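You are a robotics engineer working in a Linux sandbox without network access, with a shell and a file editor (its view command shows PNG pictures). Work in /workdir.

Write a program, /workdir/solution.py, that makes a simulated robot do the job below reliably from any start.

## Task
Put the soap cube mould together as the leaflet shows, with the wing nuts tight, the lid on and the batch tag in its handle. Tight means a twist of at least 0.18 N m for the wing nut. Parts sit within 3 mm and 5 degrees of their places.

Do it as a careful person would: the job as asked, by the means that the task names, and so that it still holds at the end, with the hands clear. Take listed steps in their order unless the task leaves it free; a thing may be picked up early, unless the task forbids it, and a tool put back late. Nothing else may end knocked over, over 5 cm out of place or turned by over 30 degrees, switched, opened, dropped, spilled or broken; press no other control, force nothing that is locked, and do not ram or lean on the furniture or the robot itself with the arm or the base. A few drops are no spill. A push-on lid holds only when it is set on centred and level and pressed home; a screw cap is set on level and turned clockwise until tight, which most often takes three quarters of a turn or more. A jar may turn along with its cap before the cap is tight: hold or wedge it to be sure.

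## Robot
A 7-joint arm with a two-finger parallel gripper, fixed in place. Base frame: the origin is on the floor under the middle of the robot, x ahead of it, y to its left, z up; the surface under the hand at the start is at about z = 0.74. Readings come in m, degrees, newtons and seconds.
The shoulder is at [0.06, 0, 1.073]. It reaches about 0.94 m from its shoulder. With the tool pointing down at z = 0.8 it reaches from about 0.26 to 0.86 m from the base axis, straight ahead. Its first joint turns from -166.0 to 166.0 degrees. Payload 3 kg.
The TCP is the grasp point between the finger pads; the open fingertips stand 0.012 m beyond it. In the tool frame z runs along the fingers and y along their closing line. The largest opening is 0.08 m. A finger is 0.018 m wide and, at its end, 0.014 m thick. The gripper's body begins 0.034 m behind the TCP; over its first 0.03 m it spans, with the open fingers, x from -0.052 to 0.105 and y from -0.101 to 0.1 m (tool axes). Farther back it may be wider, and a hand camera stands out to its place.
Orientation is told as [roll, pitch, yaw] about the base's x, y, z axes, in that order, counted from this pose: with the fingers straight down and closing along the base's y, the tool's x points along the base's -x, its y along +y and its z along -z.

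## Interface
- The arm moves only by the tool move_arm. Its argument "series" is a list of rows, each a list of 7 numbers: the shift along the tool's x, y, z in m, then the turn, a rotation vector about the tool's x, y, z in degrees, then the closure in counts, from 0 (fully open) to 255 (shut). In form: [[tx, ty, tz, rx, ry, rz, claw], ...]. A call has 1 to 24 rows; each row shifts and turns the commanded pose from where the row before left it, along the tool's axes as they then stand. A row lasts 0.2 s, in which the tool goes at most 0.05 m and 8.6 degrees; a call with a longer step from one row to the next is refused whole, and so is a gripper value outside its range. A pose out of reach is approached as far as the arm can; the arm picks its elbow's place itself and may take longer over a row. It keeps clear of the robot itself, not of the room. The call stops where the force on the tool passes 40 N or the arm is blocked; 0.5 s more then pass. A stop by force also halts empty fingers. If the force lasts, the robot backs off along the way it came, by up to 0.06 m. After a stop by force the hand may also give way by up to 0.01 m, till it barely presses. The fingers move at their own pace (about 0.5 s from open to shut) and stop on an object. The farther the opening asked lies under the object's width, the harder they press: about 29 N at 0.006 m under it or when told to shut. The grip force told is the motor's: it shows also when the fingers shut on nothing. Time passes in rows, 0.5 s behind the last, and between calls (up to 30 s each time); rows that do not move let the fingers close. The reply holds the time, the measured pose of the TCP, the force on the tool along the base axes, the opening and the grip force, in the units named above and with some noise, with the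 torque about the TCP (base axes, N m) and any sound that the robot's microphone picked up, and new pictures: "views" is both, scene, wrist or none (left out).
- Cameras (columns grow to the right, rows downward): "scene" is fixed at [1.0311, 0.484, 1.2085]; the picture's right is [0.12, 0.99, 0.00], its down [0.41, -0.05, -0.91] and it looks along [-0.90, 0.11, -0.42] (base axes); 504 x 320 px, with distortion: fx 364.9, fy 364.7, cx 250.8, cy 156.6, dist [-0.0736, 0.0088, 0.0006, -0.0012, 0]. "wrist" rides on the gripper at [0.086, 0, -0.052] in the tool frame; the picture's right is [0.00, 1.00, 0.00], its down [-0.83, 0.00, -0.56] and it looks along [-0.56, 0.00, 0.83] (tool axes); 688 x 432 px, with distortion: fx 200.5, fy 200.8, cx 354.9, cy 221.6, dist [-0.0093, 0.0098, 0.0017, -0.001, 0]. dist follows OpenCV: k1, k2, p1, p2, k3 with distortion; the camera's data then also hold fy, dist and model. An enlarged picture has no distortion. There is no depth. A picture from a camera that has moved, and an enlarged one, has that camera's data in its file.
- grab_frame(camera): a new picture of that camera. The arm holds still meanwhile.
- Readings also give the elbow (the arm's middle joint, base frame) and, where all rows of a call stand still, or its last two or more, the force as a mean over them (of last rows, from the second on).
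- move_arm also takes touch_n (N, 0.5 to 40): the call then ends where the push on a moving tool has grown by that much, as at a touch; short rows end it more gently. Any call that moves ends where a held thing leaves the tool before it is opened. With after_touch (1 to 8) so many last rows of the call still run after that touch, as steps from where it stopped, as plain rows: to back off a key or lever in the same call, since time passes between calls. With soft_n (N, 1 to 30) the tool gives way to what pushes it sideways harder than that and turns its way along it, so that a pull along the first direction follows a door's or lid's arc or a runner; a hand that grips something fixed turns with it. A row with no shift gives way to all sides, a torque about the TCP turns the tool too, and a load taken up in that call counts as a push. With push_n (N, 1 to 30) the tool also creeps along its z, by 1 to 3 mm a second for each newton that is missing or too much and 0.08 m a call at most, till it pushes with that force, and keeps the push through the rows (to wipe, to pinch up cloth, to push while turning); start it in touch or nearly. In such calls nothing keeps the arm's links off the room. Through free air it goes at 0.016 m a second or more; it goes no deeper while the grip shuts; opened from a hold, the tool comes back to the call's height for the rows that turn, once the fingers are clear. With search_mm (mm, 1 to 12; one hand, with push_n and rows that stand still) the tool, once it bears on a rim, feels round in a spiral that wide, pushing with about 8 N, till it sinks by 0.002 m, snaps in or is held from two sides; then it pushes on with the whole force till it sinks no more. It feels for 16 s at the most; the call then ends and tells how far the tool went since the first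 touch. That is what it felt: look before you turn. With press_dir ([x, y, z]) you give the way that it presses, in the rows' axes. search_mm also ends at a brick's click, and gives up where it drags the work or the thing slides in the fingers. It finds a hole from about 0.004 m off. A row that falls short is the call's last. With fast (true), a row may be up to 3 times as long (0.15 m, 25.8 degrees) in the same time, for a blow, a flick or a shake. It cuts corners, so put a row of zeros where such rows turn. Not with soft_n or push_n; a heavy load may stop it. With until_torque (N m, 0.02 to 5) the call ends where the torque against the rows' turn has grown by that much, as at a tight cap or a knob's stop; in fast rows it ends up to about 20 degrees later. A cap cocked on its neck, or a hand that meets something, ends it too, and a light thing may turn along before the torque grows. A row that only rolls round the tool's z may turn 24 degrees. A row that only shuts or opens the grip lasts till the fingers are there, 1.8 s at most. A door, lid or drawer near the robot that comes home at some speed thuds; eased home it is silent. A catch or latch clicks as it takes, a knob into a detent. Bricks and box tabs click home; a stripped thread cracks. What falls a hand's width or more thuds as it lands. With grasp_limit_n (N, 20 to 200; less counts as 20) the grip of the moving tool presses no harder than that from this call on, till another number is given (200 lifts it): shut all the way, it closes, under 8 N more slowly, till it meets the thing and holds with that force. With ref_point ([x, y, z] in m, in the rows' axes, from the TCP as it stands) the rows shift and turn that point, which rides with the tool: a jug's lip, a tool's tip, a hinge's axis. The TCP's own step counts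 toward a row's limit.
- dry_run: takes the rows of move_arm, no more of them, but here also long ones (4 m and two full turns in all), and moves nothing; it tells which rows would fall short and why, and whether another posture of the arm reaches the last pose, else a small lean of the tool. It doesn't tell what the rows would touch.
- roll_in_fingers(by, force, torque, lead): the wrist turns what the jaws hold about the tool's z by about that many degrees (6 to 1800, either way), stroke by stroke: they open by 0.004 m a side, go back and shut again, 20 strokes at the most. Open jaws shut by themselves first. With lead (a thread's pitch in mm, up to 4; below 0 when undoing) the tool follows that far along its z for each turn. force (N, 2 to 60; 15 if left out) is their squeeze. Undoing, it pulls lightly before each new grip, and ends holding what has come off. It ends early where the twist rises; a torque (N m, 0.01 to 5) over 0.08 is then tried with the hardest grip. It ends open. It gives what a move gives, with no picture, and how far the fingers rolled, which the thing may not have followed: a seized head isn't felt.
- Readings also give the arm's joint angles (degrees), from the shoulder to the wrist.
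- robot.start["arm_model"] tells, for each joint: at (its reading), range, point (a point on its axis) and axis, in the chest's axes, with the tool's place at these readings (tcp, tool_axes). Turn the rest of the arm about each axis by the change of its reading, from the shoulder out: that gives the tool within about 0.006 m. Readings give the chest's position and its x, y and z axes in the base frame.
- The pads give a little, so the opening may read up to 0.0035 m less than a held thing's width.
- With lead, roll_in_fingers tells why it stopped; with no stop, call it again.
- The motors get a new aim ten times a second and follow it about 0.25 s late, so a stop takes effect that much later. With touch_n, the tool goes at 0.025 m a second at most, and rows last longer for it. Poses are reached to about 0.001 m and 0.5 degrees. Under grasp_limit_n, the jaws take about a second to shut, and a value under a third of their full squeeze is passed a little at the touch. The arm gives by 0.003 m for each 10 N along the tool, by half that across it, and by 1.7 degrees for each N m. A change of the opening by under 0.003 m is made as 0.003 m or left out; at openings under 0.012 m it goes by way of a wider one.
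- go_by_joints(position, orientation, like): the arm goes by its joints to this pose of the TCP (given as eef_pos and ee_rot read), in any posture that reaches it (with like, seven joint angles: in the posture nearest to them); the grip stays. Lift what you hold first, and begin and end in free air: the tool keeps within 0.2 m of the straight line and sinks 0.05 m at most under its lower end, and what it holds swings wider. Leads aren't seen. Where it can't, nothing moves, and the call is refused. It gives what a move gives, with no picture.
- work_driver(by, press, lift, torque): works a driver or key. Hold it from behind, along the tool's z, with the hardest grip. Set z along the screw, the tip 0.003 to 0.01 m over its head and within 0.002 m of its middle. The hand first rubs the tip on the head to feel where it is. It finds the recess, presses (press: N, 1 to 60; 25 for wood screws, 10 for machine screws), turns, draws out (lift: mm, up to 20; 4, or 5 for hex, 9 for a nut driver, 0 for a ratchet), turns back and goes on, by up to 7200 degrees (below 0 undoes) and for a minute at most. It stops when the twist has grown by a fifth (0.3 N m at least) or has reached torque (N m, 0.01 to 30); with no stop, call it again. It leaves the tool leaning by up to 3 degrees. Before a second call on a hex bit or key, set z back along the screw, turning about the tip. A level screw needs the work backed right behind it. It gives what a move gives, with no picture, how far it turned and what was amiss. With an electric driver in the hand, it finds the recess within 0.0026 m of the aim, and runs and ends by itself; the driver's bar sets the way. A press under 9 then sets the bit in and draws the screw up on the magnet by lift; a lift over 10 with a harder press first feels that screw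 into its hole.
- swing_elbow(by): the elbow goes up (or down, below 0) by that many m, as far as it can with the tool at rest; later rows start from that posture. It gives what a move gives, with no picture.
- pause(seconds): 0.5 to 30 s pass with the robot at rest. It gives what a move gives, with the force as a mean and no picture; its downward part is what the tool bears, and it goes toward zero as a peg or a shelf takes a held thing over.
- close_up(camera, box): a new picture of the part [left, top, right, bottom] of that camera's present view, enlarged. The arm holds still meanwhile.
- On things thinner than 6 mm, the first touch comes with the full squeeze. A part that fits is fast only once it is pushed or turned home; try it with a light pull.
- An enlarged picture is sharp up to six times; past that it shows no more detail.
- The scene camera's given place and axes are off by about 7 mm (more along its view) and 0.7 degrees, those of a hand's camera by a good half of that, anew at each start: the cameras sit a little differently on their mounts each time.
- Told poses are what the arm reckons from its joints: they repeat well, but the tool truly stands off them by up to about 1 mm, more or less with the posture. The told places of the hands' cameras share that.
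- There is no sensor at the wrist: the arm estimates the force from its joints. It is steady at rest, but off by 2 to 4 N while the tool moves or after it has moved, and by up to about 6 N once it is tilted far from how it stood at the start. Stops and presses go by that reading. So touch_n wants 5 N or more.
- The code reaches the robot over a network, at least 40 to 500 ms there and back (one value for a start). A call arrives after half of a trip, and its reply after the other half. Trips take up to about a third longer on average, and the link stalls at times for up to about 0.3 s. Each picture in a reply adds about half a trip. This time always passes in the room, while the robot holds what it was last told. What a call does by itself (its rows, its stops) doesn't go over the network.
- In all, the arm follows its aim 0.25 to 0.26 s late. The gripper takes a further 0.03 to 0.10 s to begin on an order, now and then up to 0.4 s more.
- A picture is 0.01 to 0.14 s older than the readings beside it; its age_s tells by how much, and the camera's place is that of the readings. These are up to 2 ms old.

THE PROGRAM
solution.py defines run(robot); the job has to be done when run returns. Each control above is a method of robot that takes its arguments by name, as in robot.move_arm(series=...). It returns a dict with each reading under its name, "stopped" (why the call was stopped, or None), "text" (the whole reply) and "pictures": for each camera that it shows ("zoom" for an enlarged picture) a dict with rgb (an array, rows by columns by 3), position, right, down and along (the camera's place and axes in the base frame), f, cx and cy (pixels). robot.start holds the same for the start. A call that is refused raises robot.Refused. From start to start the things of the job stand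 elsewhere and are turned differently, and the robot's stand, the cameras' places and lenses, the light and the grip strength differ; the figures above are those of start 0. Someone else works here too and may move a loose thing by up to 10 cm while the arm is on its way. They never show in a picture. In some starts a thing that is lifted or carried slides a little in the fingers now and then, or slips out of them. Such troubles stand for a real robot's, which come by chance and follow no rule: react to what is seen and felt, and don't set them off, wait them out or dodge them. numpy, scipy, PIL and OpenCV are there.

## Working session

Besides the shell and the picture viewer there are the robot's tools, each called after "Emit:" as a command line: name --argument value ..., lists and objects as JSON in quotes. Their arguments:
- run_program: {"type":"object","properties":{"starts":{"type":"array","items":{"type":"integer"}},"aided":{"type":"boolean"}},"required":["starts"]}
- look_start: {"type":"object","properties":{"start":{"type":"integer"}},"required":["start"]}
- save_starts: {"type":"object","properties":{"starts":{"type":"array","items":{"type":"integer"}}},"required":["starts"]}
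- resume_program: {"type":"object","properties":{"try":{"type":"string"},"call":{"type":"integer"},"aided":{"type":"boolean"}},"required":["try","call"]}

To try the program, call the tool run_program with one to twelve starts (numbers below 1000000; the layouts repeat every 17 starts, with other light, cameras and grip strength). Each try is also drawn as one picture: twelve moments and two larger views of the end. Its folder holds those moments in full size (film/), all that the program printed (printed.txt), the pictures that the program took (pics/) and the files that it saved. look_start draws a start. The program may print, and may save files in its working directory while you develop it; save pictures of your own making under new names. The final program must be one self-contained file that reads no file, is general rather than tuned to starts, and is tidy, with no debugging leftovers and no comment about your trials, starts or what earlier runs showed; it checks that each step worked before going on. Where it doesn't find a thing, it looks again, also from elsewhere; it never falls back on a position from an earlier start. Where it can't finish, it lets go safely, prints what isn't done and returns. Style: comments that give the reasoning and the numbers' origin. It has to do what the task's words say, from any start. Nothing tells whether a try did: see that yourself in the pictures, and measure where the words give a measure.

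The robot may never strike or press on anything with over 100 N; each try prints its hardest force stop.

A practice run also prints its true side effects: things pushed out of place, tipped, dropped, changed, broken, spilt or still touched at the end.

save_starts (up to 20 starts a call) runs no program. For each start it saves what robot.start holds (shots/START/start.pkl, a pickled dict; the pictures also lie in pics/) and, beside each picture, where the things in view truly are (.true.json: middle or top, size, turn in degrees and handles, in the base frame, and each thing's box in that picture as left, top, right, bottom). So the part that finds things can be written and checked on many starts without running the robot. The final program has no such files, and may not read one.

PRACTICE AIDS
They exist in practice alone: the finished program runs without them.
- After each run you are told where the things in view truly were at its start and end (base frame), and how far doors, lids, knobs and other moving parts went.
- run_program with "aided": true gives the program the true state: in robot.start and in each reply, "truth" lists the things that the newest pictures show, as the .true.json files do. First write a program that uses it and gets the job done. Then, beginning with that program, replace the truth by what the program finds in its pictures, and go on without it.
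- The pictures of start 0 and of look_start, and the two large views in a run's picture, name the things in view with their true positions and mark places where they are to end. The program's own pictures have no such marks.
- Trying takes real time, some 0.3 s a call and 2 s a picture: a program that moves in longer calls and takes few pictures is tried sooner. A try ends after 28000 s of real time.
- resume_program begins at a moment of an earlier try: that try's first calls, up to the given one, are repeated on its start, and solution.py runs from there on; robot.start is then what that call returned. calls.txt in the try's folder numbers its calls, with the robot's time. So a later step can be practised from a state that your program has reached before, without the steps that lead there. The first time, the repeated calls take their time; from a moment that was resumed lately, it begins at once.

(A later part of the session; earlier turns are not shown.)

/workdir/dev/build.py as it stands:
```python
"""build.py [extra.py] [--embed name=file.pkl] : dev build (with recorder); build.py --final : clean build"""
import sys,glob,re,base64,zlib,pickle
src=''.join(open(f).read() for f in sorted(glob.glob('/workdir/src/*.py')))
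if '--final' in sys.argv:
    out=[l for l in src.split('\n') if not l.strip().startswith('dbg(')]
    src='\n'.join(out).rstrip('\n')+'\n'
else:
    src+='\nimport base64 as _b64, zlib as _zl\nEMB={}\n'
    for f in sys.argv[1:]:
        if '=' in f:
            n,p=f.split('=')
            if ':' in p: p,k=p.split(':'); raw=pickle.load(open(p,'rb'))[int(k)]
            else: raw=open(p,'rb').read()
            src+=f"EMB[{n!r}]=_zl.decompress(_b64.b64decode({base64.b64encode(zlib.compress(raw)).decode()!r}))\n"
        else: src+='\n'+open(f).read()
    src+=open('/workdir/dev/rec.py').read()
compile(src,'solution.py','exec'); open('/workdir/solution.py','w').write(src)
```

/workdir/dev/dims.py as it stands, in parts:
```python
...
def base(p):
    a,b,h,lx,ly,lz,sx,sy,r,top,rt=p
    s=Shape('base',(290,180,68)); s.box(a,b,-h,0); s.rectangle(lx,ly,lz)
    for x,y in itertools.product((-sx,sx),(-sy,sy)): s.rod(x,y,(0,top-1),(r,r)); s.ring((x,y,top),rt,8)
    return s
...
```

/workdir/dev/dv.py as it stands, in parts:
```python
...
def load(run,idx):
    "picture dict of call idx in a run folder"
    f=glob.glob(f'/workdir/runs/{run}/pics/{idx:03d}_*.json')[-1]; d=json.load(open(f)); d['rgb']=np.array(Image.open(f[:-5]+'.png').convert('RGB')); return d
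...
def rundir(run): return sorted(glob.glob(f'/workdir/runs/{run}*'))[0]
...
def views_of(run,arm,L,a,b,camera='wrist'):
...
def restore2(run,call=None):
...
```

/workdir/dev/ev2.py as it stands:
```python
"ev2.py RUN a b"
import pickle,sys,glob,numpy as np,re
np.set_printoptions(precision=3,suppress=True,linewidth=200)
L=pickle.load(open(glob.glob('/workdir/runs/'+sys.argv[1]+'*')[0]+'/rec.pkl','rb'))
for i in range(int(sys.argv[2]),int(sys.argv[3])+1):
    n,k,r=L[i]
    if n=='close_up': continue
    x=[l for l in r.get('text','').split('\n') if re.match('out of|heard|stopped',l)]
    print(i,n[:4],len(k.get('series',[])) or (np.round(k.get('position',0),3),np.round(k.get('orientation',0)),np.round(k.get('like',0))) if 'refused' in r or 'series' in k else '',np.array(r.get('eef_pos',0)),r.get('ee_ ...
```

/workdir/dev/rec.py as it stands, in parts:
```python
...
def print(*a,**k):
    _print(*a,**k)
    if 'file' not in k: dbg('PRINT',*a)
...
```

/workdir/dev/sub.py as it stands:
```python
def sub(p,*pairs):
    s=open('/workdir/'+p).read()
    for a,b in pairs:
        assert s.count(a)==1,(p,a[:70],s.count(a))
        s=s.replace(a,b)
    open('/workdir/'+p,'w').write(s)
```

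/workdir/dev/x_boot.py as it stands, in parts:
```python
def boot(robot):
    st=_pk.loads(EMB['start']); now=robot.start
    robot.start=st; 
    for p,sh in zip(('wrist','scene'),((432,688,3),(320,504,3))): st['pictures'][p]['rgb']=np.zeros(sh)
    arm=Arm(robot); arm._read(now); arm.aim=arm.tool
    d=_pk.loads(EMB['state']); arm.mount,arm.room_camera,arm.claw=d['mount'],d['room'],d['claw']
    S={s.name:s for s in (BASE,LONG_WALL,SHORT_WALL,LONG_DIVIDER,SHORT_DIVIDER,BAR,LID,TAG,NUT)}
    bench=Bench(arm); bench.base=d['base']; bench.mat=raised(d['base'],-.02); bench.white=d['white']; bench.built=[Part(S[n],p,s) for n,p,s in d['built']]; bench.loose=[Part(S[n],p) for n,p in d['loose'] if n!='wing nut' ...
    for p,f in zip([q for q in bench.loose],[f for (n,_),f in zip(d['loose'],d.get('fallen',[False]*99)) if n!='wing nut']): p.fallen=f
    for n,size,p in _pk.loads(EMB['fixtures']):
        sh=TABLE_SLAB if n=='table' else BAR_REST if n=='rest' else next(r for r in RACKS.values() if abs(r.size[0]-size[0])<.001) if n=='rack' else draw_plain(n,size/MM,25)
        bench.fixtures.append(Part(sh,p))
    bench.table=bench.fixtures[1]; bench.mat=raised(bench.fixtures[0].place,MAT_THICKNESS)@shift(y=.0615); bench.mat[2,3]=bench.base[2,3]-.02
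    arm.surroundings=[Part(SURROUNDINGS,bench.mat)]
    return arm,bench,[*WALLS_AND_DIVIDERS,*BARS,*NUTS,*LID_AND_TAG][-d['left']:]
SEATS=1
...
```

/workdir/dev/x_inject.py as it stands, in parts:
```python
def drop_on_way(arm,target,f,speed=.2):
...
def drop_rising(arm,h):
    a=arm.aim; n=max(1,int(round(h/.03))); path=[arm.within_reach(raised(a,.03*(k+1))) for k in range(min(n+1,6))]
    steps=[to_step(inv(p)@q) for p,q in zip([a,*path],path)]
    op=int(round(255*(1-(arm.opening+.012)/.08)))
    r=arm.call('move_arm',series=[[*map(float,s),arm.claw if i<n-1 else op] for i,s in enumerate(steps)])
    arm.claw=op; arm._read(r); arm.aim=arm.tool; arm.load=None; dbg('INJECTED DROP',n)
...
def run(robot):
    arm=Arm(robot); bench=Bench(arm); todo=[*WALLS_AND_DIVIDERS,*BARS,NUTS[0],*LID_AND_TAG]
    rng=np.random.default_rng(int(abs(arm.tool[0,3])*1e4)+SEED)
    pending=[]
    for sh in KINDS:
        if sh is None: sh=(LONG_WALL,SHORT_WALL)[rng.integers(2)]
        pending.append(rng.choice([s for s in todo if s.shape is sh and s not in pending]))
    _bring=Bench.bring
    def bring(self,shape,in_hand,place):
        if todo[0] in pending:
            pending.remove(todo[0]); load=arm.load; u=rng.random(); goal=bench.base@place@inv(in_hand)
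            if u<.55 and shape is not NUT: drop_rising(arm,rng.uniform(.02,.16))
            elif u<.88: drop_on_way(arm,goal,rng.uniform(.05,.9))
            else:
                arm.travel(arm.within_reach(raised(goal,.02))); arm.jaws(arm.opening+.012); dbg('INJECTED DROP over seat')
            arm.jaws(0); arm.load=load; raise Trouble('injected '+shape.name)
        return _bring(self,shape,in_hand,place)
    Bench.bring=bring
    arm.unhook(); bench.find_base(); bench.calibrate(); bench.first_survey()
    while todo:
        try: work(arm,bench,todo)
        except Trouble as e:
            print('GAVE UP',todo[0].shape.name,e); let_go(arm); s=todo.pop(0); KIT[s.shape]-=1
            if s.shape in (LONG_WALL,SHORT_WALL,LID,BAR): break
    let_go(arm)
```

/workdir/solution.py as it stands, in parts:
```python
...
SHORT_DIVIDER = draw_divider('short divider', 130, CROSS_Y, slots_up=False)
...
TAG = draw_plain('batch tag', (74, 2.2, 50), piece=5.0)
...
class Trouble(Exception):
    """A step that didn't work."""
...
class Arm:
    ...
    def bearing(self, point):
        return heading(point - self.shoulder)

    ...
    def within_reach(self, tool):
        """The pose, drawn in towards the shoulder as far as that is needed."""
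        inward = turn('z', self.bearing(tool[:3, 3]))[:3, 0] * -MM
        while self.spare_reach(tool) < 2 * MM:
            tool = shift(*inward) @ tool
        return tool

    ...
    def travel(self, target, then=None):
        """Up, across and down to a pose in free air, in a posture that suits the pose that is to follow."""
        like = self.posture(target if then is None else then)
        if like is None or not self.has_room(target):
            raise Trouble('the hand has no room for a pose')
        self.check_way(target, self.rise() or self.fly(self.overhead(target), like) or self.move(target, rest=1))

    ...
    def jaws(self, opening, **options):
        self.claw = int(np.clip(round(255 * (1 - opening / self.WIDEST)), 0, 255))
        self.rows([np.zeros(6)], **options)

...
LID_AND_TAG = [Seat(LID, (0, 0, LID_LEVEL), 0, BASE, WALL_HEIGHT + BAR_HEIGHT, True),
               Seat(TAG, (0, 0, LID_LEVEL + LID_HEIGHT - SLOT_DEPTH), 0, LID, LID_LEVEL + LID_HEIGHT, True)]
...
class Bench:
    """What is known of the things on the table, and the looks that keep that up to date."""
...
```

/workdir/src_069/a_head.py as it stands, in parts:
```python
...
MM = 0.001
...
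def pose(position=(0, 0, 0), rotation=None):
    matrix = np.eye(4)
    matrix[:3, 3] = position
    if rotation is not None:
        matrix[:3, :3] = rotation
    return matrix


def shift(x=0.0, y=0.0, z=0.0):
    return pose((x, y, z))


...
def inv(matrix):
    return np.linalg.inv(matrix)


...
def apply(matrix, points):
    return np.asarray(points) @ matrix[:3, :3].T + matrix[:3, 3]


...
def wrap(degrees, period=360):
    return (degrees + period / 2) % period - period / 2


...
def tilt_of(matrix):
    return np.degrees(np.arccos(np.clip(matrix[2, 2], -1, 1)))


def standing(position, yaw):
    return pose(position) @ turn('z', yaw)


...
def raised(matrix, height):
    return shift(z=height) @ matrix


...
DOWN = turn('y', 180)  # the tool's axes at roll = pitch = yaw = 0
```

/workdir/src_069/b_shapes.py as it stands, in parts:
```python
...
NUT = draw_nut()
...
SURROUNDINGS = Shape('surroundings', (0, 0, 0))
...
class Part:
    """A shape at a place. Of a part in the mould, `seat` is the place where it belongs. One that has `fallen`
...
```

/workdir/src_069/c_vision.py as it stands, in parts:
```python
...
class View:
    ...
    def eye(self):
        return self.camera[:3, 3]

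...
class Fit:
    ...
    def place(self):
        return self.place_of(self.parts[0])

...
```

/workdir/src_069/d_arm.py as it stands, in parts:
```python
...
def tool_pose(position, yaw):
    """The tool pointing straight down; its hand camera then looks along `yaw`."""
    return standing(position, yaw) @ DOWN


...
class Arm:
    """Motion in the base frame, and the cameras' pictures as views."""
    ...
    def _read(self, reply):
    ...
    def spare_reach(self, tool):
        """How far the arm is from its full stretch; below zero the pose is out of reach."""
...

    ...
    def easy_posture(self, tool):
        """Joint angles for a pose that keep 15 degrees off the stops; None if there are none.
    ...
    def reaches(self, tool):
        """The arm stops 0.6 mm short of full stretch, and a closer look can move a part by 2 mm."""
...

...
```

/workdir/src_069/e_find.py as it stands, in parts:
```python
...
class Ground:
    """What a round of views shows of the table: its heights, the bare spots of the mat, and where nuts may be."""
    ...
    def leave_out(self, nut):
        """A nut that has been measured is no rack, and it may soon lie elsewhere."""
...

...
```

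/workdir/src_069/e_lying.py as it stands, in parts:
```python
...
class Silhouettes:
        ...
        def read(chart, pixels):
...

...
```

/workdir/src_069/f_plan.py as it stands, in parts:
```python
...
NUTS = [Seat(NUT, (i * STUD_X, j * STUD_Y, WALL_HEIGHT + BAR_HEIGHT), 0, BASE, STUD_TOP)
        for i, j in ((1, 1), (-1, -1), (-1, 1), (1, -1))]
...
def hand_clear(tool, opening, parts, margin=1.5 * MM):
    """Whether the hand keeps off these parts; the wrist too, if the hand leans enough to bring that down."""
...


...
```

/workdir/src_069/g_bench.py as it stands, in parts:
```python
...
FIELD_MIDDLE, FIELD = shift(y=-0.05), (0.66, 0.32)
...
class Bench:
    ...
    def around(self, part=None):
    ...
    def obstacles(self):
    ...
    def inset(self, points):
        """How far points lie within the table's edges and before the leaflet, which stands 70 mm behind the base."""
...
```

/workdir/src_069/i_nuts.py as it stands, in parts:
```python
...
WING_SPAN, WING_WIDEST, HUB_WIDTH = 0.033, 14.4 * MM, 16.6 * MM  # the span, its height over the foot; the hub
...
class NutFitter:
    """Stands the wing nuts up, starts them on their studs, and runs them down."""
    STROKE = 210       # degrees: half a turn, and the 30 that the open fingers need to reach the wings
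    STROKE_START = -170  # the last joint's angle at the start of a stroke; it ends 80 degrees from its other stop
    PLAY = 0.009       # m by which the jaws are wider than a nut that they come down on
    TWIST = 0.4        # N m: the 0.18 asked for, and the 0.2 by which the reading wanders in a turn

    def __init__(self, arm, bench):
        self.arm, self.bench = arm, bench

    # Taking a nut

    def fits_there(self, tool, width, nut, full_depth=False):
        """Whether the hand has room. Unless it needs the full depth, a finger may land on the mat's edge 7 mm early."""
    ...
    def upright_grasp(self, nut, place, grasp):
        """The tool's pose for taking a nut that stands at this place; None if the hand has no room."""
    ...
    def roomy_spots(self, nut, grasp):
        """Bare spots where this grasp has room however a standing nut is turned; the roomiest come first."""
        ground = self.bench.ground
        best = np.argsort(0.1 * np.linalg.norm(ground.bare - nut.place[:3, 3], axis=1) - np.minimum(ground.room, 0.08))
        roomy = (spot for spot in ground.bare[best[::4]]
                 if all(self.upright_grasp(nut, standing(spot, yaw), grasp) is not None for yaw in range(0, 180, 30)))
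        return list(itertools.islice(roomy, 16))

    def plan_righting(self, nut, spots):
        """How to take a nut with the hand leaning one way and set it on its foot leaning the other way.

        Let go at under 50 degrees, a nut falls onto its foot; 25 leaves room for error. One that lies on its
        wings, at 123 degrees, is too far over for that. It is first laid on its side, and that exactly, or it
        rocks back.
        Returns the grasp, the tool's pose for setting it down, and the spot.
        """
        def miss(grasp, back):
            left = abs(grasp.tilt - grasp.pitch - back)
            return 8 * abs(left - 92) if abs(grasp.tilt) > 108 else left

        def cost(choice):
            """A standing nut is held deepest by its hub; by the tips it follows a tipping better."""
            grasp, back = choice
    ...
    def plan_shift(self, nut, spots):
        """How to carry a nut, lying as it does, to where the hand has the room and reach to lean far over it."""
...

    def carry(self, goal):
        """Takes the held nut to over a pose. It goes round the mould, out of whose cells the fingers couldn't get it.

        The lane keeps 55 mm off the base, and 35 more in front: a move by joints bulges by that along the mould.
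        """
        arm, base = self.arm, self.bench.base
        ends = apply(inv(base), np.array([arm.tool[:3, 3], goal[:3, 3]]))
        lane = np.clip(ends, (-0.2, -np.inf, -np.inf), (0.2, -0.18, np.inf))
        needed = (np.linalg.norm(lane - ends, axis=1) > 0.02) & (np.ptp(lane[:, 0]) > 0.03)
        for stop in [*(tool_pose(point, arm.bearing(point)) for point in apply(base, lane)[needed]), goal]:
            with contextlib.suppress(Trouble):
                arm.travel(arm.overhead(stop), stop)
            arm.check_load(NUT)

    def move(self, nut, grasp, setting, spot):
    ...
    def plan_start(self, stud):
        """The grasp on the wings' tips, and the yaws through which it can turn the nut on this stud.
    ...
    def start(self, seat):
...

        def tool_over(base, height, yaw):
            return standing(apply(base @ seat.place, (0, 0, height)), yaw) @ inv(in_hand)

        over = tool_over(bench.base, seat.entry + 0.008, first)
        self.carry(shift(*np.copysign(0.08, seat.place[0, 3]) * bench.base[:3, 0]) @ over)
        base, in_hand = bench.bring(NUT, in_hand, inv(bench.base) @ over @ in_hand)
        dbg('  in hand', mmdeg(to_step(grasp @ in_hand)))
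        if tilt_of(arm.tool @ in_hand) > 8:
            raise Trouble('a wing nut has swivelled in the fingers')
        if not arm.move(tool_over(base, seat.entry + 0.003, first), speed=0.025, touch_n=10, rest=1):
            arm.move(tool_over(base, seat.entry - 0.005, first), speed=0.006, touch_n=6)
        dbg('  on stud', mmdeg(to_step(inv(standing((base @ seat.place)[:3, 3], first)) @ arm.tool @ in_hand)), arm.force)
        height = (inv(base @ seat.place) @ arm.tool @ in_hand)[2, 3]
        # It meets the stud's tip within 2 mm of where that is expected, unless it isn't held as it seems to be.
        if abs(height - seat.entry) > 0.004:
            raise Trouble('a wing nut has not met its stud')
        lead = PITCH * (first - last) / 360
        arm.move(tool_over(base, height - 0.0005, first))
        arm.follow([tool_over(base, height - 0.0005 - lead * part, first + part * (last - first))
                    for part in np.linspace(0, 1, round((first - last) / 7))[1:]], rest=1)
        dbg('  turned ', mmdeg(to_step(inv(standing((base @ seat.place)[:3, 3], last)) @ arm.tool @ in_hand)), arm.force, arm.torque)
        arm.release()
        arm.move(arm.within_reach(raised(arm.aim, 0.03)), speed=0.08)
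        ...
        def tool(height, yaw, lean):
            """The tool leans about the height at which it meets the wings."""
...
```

```bash
cd /workdir && python3 - <<'E'
exec(open('/workdir/dev/sub.py').read())
sub('src/i_nuts.py',
('''        wings, at 123 degrees, is too far over for that. It is first laid on its side, and that exactly, or it
        rocks back.
''','''        wings, at 123 degrees, is too far over for that. It is first laid on its side, and that exactly, or it
        rocks back. One that stands on its wings' tips is first laid on its wings.
'''),
('''            left = abs(grasp.tilt - grasp.pitch - back)
            return 8 * abs(left - 92) if abs(grasp.tilt) > 108 else left
''','''            tilt, left = abs(grasp.tilt), abs(wrap(grasp.tilt - grasp.pitch - back))
            return 2 * abs(left - 123) if tilt > 150 else 8 * abs(left - 92) if tilt > 108 else left
'''),
('''        """Bare spots where this grasp has room however a standing nut is turned; the roomiest come first."""
        ground = self.bench.ground
        best = np.argsort(0.1 * np.linalg.norm(ground.bare - nut.place[:3, 3], axis=1) - np.minimum(ground.room, 0.08))
        roomy = (spot for spot in ground.bare[best[::4]]
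                 if all(self.upright_grasp(nut, standing(spot, yaw), grasp) is not None for yaw in range(0, 180, 30)))
''','''        """Bare spots where this grasp has room however a standing nut is turned.

        The roomiest come first, and those from which a nut that falls can't bounce off the table or out of reach.
        """
        ground = self.bench.ground
        spare = [self.arm.spare_reach(tool_pose(spot, 0)) for spot in ground.bare]
        risk = np.maximum(self.BOUNCE - np.minimum(self.bench.inset(ground.bare), np.add(spare, 0.06)), 0)
        way = np.linalg.norm(ground.bare - nut.place[:3, 3], axis=1)
        best = np.argsort(0.1 * way + 0.5 * risk - np.minimum(ground.room, 0.08))
        roomy = (spot for spot in ground.bare[best[::4]]
                 if all(self.upright_grasp(nut, standing(spot, yaw), grasp) is not None for yaw in range(0, 180, 12)))
'''),
('''    TWIST = 0.4 ''','''    BOUNCE = 0.12      # m that a nut may go after a fall from the height of travel
    TWIST = 0.4 '''),
('''tilt_of(arm.tool @ in_hand) > 8:''','''tilt_of(arm.tool @ in_hand) > 5:'''),
('''        if abs(height - seat.entry) > 0.004:''','''        if abs(height - seat.entry) > 0.003:'''),
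('''        needed = (np.linalg.norm(lane - ends, axis=1) > 0.02) & (np.ptp(lane[:, 0]) > 0.03)
''','''        needed = (np.linalg.norm(lane - ends, axis=1) > 0.02) & (np.ptp(lane[:, 0]) > 0.03)
        if arm.spare_reach(tool_pose(arm.aim[:3, 3], 0)) < 0.03:
            self.draw_in()
'''),
('''    def carry(self, goal):''','''    def draw_in(self):
        """At the end of the reach, the nut goes low over the racks toward the table's front, as far as there is room."""
        arm, bench = self.arm, self.bench
        way = (shift(*-step * bench.mat[:3, 1]) @ arm.aim for step in np.arange(0, self.BOUNCE + 0.05, 0.02))
        clear = itertools.takewhile(lambda tool: hand_clear(tool, WING_SPAN, bench.obstacles(), 5 * MM)
                                    and bench.inset(tool[:3, 3]) > self.BOUNCE and arm.reaches(tool), way)
        arm.move(*(raised(tool, 0.015) for tool in clear), touch_n=10)

    def carry(self, goal):'''))
E
cat > dev/t92.py <<'E'
"plans for a nut in every resting pose, and the far nut's way in"
exec(open('/workdir/dev/dv.py').read())
def dbg(*a): print('     ',*[np.round(x,1) if not isinstance(x,str) else x for x in a])
def setup(run,which=0):
    d=rundir(run); S=pickle.load(open(d+'/states.pkl','rb'))
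    c=[int(l[1:].split('|')[0]) for l in open(d+'/dbg.txt') if '] spots' in l][which]
    k0=max(k for k in S if k<=c); k1=min(k for k in S if k>c)
    arm,bench,L=restore2(run,k0); V=[v for v in views_of(run,arm,L,k0,c) if v.eye[2]>1.09]
    G=Ground(V,bench.mat@FIELD_MIDDLE,FIELD,bench.white,bench.around())
    arm,bench,L=restore2(run,k1); arm.surroundings=[Part(SURROUNDINGS,bench.mat)]; bench.ground=G
    for n in bench.loose:
        if n.shape is NUT: G.leave_out(n)
    return arm,bench,L,NutFitter(arm,bench)
def chain(nf,n,grasp):
    for _ in range(5):
        t0=time.process_time(); sp=nf.roomy_spots(n,grasp); p=nf.plan_righting(n,sp) or nf.plan_shift(n,sp)
        if not p: print('      NONE'); break
        g,s,spot=p; print('         %.1fs'%(time.process_time()-t0),len(sp),apply(inv(nf.bench.base),spot)[:2],*[None if q is None else q.round() for q in map(nf.arm.easy_posture,(g.tool,s))])
        n.place=s@inv(g.tool)@n.place
        if tilt_of(n.place)<22: break
if __name__=='__main__':
  for run,which in (('069_start168',1),('069_start165',1),('069_start178',0)):
    arm,bench,L,nf=setup(run,which); grasp,_,_=nf.plan_start(bench.base@NUTS[3].place); print(run)
    for n in [p for p in bench.loose if p.shape is NUT]:
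        if tilt_of(n.place)<5 and nf.upright_grasp(n,n.place,grasp) is not None: continue
        print('  nut',n.place[:2,3],round(tilt_of(n.place))); chain(nf,n,grasp); bench.loose.remove(n)
    if run.endswith('165'):
        arm._read({**L[949][2],'text':'','stopped':None}); arm.aim=arm.tool; arm.move=lambda *t,**k: print(np.array([x[:3,3] for x in t]))
        nf.draw_in()
E
python3 dev/t92.py; python3 dev/ev2.py 069_start178 751 757 | cut -c1-330
```

```text
069_start168
  nut [0.27 0.46] 179
        right nut 33.0 tilt 178.9 leans 5 50 swing 60 [488.5 595.8 749.4]
         2.1s 16 [ 0.38 -0.03] [  65.   29.    0.  130.    0.   25. -177.] [38. 58. 10. 81. 60. 49. 56.]
        right nut 33.0 tilt 123.9 leans 0 30 swing 30 [520.5 563.8 749.4]
         1.6s 16 [ 0.41 -0.07] [ 54.  57.   0.  76.   0.  47. -69.] [  38.   65.   10.   64.   21.   65. -121.]
        right nut 33.0 tilt 93.9 leans 20 50 swing 0 [520.5 563.8 749.4]
         1.7s 16 [ 0.41 -0.07] [ 61.  55.  -9.  81. -19.  42.  96.] [35. 80. 10. 39. 34. 87. 55.]
        right nut 18.3 tilt 0.1 leans 0 0 swing 0 [520.5 563.8 749.4]
         2.0s 16 [ 0.41 -0.07] [  50.   56.    0.   78.   -0.   46. -193.] [  51.   56.    0.   78.    0.   45. -193.]
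        right nut 18.3 tilt 0.1 leans 0 0 swing 0 [520.5 563.8 749.4]
         2.0s 16 [ 0.41 -0.07] [  51.   56.    0.   78.    0.   45. -193.] [  51.   56.    0.   78.    0.   45. -193.]
069_start165
  nut [0.65 0.66] 29
        shift nut 18.4 tilt -22.6 leans 35 then 50 swing 180 [-58.2 506.3 750. ]
         2.4s 16 [-0.28 -0.12] [  52.   83.   -9.   39.   -6.   25. -155.] [ 85.  35.   9. 117.  32.  52.  35.]
        right nut 31.0 tilt -13.4 leans 0 -10 swing 0 [-42.2 506.3 750. ]
         2.0s 16 [-0.26 -0.12] [ 104.   29.    0.  131.   -0.   20. -186.] [  99.   29.    3.  138.    3.    4. -191.]
        right nut 31.0 tilt -1.0 leans 0 0 swing 0 [-42.2 506.3 750. ]
         1.8s 16 [-0.26 -0.12] [ 101.   29.    0.  132.   -0.   19. -183.] [ 101.   29.    0.  132.   -0.   19. -183.]
        right nut 31.0 tilt -1.0 leans 0 0 swing 0 [-42.2 506.3 750. ]
         1.8s 16 [-0.26 -0.12] [ 101.   29.    0.  132.   -0.   19. -183.] [ 101.   29.    0.  132.   -0.   19. -183.]
        right nut 31.0 tilt -1.0 leans 0 0 swing 0 [-42.2 506.3 750. ]
         1.8s 16 [-0.26 -0.12] [ 101.   29.    0.  132.   -0.   19. -183.] [ 101.   29.    0.  132.   -0.   19. -183.]
[[0.64 0.66 0.81]
 [0.64 0.64 0.81]
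 [0.64 0.62 0.81]
 [0.64 0.6  0.81]
 [0.64 0.58 0.81]]
069_start178
  nut [0.54 0.65] 124
        right nut 33.0 tilt -123.6 leans 15 -45 swing 120 [478.7 656.1 748.5]
         1.5s 16 [ 0.38 -0.05] [  57.   78.   -5.   41.  -11.   55. -109.] [49. 61.  6. 76. 65. 37. 68.]
        shift nut 33.0 tilt -93.6 leans 0 then 50 swing 60 [-161.1  574.9  748.5]
         2.9s 16 [-0.26 -0.13] [ 57.  68.   0.  55.  -0.  57. -54.] [111.  40.   0. 110.  -0.  30. -60.]
        right nut 33.0 tilt 93.6 leans 40 30 swing -90 [-129.1  543.   748.5]
         3.7s 16 [-0.23 -0.16] [127.  53.  -9.  86. -24.  70. -37.] [134.  41. -10. 126.  62. -17. -18.]
        right nut 18.2 tilt 0.0 leans 0 0 swing 0 [-145.1  575.   748.5]
         1.7s 16 [-0.24 -0.13] [109.  35.   0. 120.  -0.  24. -62.] [110.  39.   0. 112.  -0.  29. -62.]
        right nut 18.2 tilt 0.0 leans 0 0 swing 0 [-145.1  559.   748.5]
         1.4s 16 [-0.24 -0.15] [110.  39.   0. 112.  -0.  29. -62.] [110.  38.   0. 115.  -0.  27. -61.]
  nut [0.24 0.59] 1
        shift nut 16.4 tilt 0.9 leans 30 then 50 swing -120 [-145.1  559.   748.5]
         3.4s 16 [-0.24 -0.15] [ 71.  36.   3. 116.  75.  20.  64.] [126.  43. -10. 102. -24.  53. -43.]
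751 move 4 [0.558 0.644 0.778] [0.0, 14.9, 171.2] [  55.   74.   -1.   45.  -15.   56. -108.] 
752 move 6 [0.557 0.644 0.95 ] [0.0, 14.9, 171.3] [  57.   58.   -4.   49.  -11.   67. -112.] 
753 go_b (array([0.48 , 0.654, 0.95 ]), array([  0.,  45., -69.]), array([49., 61.,  6., 76., 64., 37., 68.])) 0 None 0 it found no way there; nothing moved
754 go_b (array([0.48 , 0.654, 0.95 ]), array([  0.,  45., -69.]), np.int64(0)) 0 None 0 it found no way there; nothing moved
755 go_b (array([0.48 , 0.654, 0.95 ]), array([  0.,  45., -69.]), array([49., 61.,  6., 76., 64., 37., 68.])) 0 None 0 it found no way there; nothing moved
756 go_b (array([0.48 , 0.654, 0.95 ]), array([  0.,  45., -69.]), np.int64(0)) 0 None 0 it found no way there; nothing moved
757 go_b  [0.558 0.645 0.95 ] [0.0, 14.9, 171.3] [  63.   58.  -16.   49.    0.   67. -116.] 
```

```bash
cd /workdir && cat > dev/t93.py <<'E'
"refused moves by joints: is there an easy posture for them?"
exec(open('/workdir/dev/dv.py').read())
import types
seen=set()
for d in sorted(glob.glob('/workdir/runs/0[56]*')):
    if not os.path.exists(d+'/rec.pkl'): continue
    L=pickle.load(open(d+'/rec.pkl','rb'))
    try: arm=Arm(types.SimpleNamespace(start=L[0][2]))
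    except Exception: continue
    for c,(n,k,r) in enumerate(L):
        if n=='go_by_joints' and 'refused' in r and 'like' not in k and c>60:
            key=tuple(np.round(np.r_[np.array(k['position'])*20,np.array(k['orientation'])/15]))
            if key in seen: continue
            seen.add(key)
            tool=pose(k['position'],Rotation.from_euler('xyz',k['orientation'],degrees=True).as_matrix())@DOWN; q=arm.easy_posture(tool)
            print(os.path.basename(d),c,np.round(k['position'],2),np.round(k['orientation']),None if q is None else q.round(),round(arm.spare_reach(tool),3),str(r['refused'])[:45])
E
python3 dev/t93.py | tail -30
```

```text
057_start114 752 [0.05 0.41 0.95] [ 0. 40. -6.] [ 70.  -8.   9. 150.  52.  56.  48.] 0.392 it found no way there; nothing moved
059_start11 157 [-0.18  0.34  0.98] [-0. -0. 58.] [125. -15.   0. 150.   0.  45.  67.] 0.37 it found no way there; nothing moved
059_start11 212 [-0.18  0.34  0.97] [ 0.  0. 59.] [126. -14.   0. 150.   0.  44.  67.] 0.374 it found no way there; nothing moved
059_start7 2476 [-0.48  0.5   0.96] [ 0. -0. 74.] [137.  39.   0.  78.  -0.  63.  63.] 0.07 it found no way there; nothing moved
059_start7 2478 [-0.45  0.53  0.98] [  0.  15. 134.] [134.  61.   0.  35.   0.  99.   0.] 0.002 it found no way there; nothing moved
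059_start7 2485 [-0.47  0.57  0.99] [ 0. -0. 70.] [133.  52.   0.  52.  -0.  76.  63.] 0.017 it found no way there; nothing moved
059_start7 2487 [-0.41  0.56  1.  ] [  0.  15. 130.] [130.  59.   0.  36.   0. 101.   0.] 0.002 it found no way there; nothing moved
059_start7 2498 [-0.38  0.56  1.07] [  0.  15. 128.] [128.  53.   0.  35.   0. 107.   0.] 0.002 it found no way there; nothing moved
059_start7 2543 [-0.47  0.51  0.98] [  0.  15. 136.] [136.  60.   0.  36.   0.  99.   0.] 0.002 it found no way there; nothing moved
063_start127 614 [0.5  0.64 0.95] [  0.  45. -69.] [43. 41. 10. 85. 51. 44. 82.] 0.102 it found no way there; nothing moved
065_start148 636 [0.61 0.57 0.95] [  0.  35. -63.] [33. 51. 10. 65. 31. 61. 87.] 0.042 it found no way there; nothing moved
```

```bash
cd /workdir && python3 - <<'E'
exec(open('/workdir/dev/sub.py').read())
s=open('src/i_nuts.py').read()
a=s.index('    def draw_in(self):'); b=s.index('    def carry(self, goal):')
open('src/i_nuts.py','w').write(s[:a]+s[b:])
sub('src/i_nuts.py',('''        if arm.spare_reach(tool_pose(arm.aim[:3, 3], 0)) < 0.03:
            self.draw_in()
''',''),
('''        spare = [self.arm.spare_reach(tool_pose(spot, 0)) for spot in ground.bare]
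        risk = np.maximum(self.BOUNCE - np.minimum(self.bench.inset(ground.bare), np.add(spare, 0.06)), 0)
''','''        spare = [self.arm.spare_reach(tool_pose(spot, 0)) + 0.06 for spot in ground.bare]  # a lean adds 60 mm
        risk = np.maximum(self.BOUNCE - np.minimum(self.bench.inset(ground.bare), spare), 0)
'''),
('0.1 * way + 0.5 * risk -','0.1 * way + risk -'))
s=open('dev/x_inject.py').read()
s=s.replace("NUTS[0],*LID_AND_TAG]","*NUTS,*LID_AND_TAG]")
s=s.replace("""        if todo[0] in pending:
            pending""","""        if todo[0] in pending and shape is NUT:
            pending.remove(todo[0]); load=arm.load; goal=bench.base@place@inv(in_hand)
            if rng.random()<.5: drop_on_way(arm,goal,rng.uniform(.3,.95))
            else: arm.travel(arm.within_reach(raised(goal,rng.uniform(0,.06)))); arm.jaws(arm.opening+.012); dbg('INJECTED DROP over stud')
            arm.jaws(0); arm.load=load; raise Trouble('injected nut at stud')
        if todo[0] in pending:
            pending""")
s=s.replace("    Bench.bring=bring\n","""    Bench.bring=bring
    _carry=NutFitter.carry
    def carry(self,goal):
        if todo[0] in pending and rng.random()<.65:
            pending.remove(todo[0]); load=arm.load
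            if rng.random()<.6: drop_rising(arm,rng.uniform(.06,.17))
            else:
                e=apply(inv(bench.base),arm.tool[:3,3]); p=apply(bench.base,np.clip(e,(-.2,-9,-9),(.2,-.18,9))*(rng.uniform(0,1),1,1))
                drop_on_way(arm,tool_pose(p,arm.bearing(p)),rng.uniform(.2,.9))
            arm.jaws(0); arm.load=load; raise Trouble('injected nut')
        return _carry(self,goal)
    NutFitter.carry=carry
""").replace("TRIES=5","TRIES=4")
open('dev/x_inject2.py','w').write(s)
open('dev/cfg.py','w').write("SEED=21\nKINDS=(None,SHORT_DIVIDER,NUT,NUT,NUT,NUT,TAG)\n")
E
python3 dev/build.py --final && python3 dev/lint.py solution.py; python3 dev/t92.py 2>&1 | head -5; python3 dev/build.py dev/cfg.py dev/x_inject2.py; rm -rf runs/066_*/pics; cp -r src src_070
```

```text
UNDEFINED move speed
069_start168
  nut [0.27 0.46] 179
        right nut 33.0 tilt 178.9 leans 5 50 swing 90 [504.5 579.8 749.4]
         2.0s 16 [ 0.4  -0.05] [  65.   29.    0.  130.    0.   25. -177.] [37. 77.  9. 45. 37. 83. 55.]
        right nut 33.0 tilt 123.9 leans 0 30 swing 0 [520.5 563.8 749.4]
```

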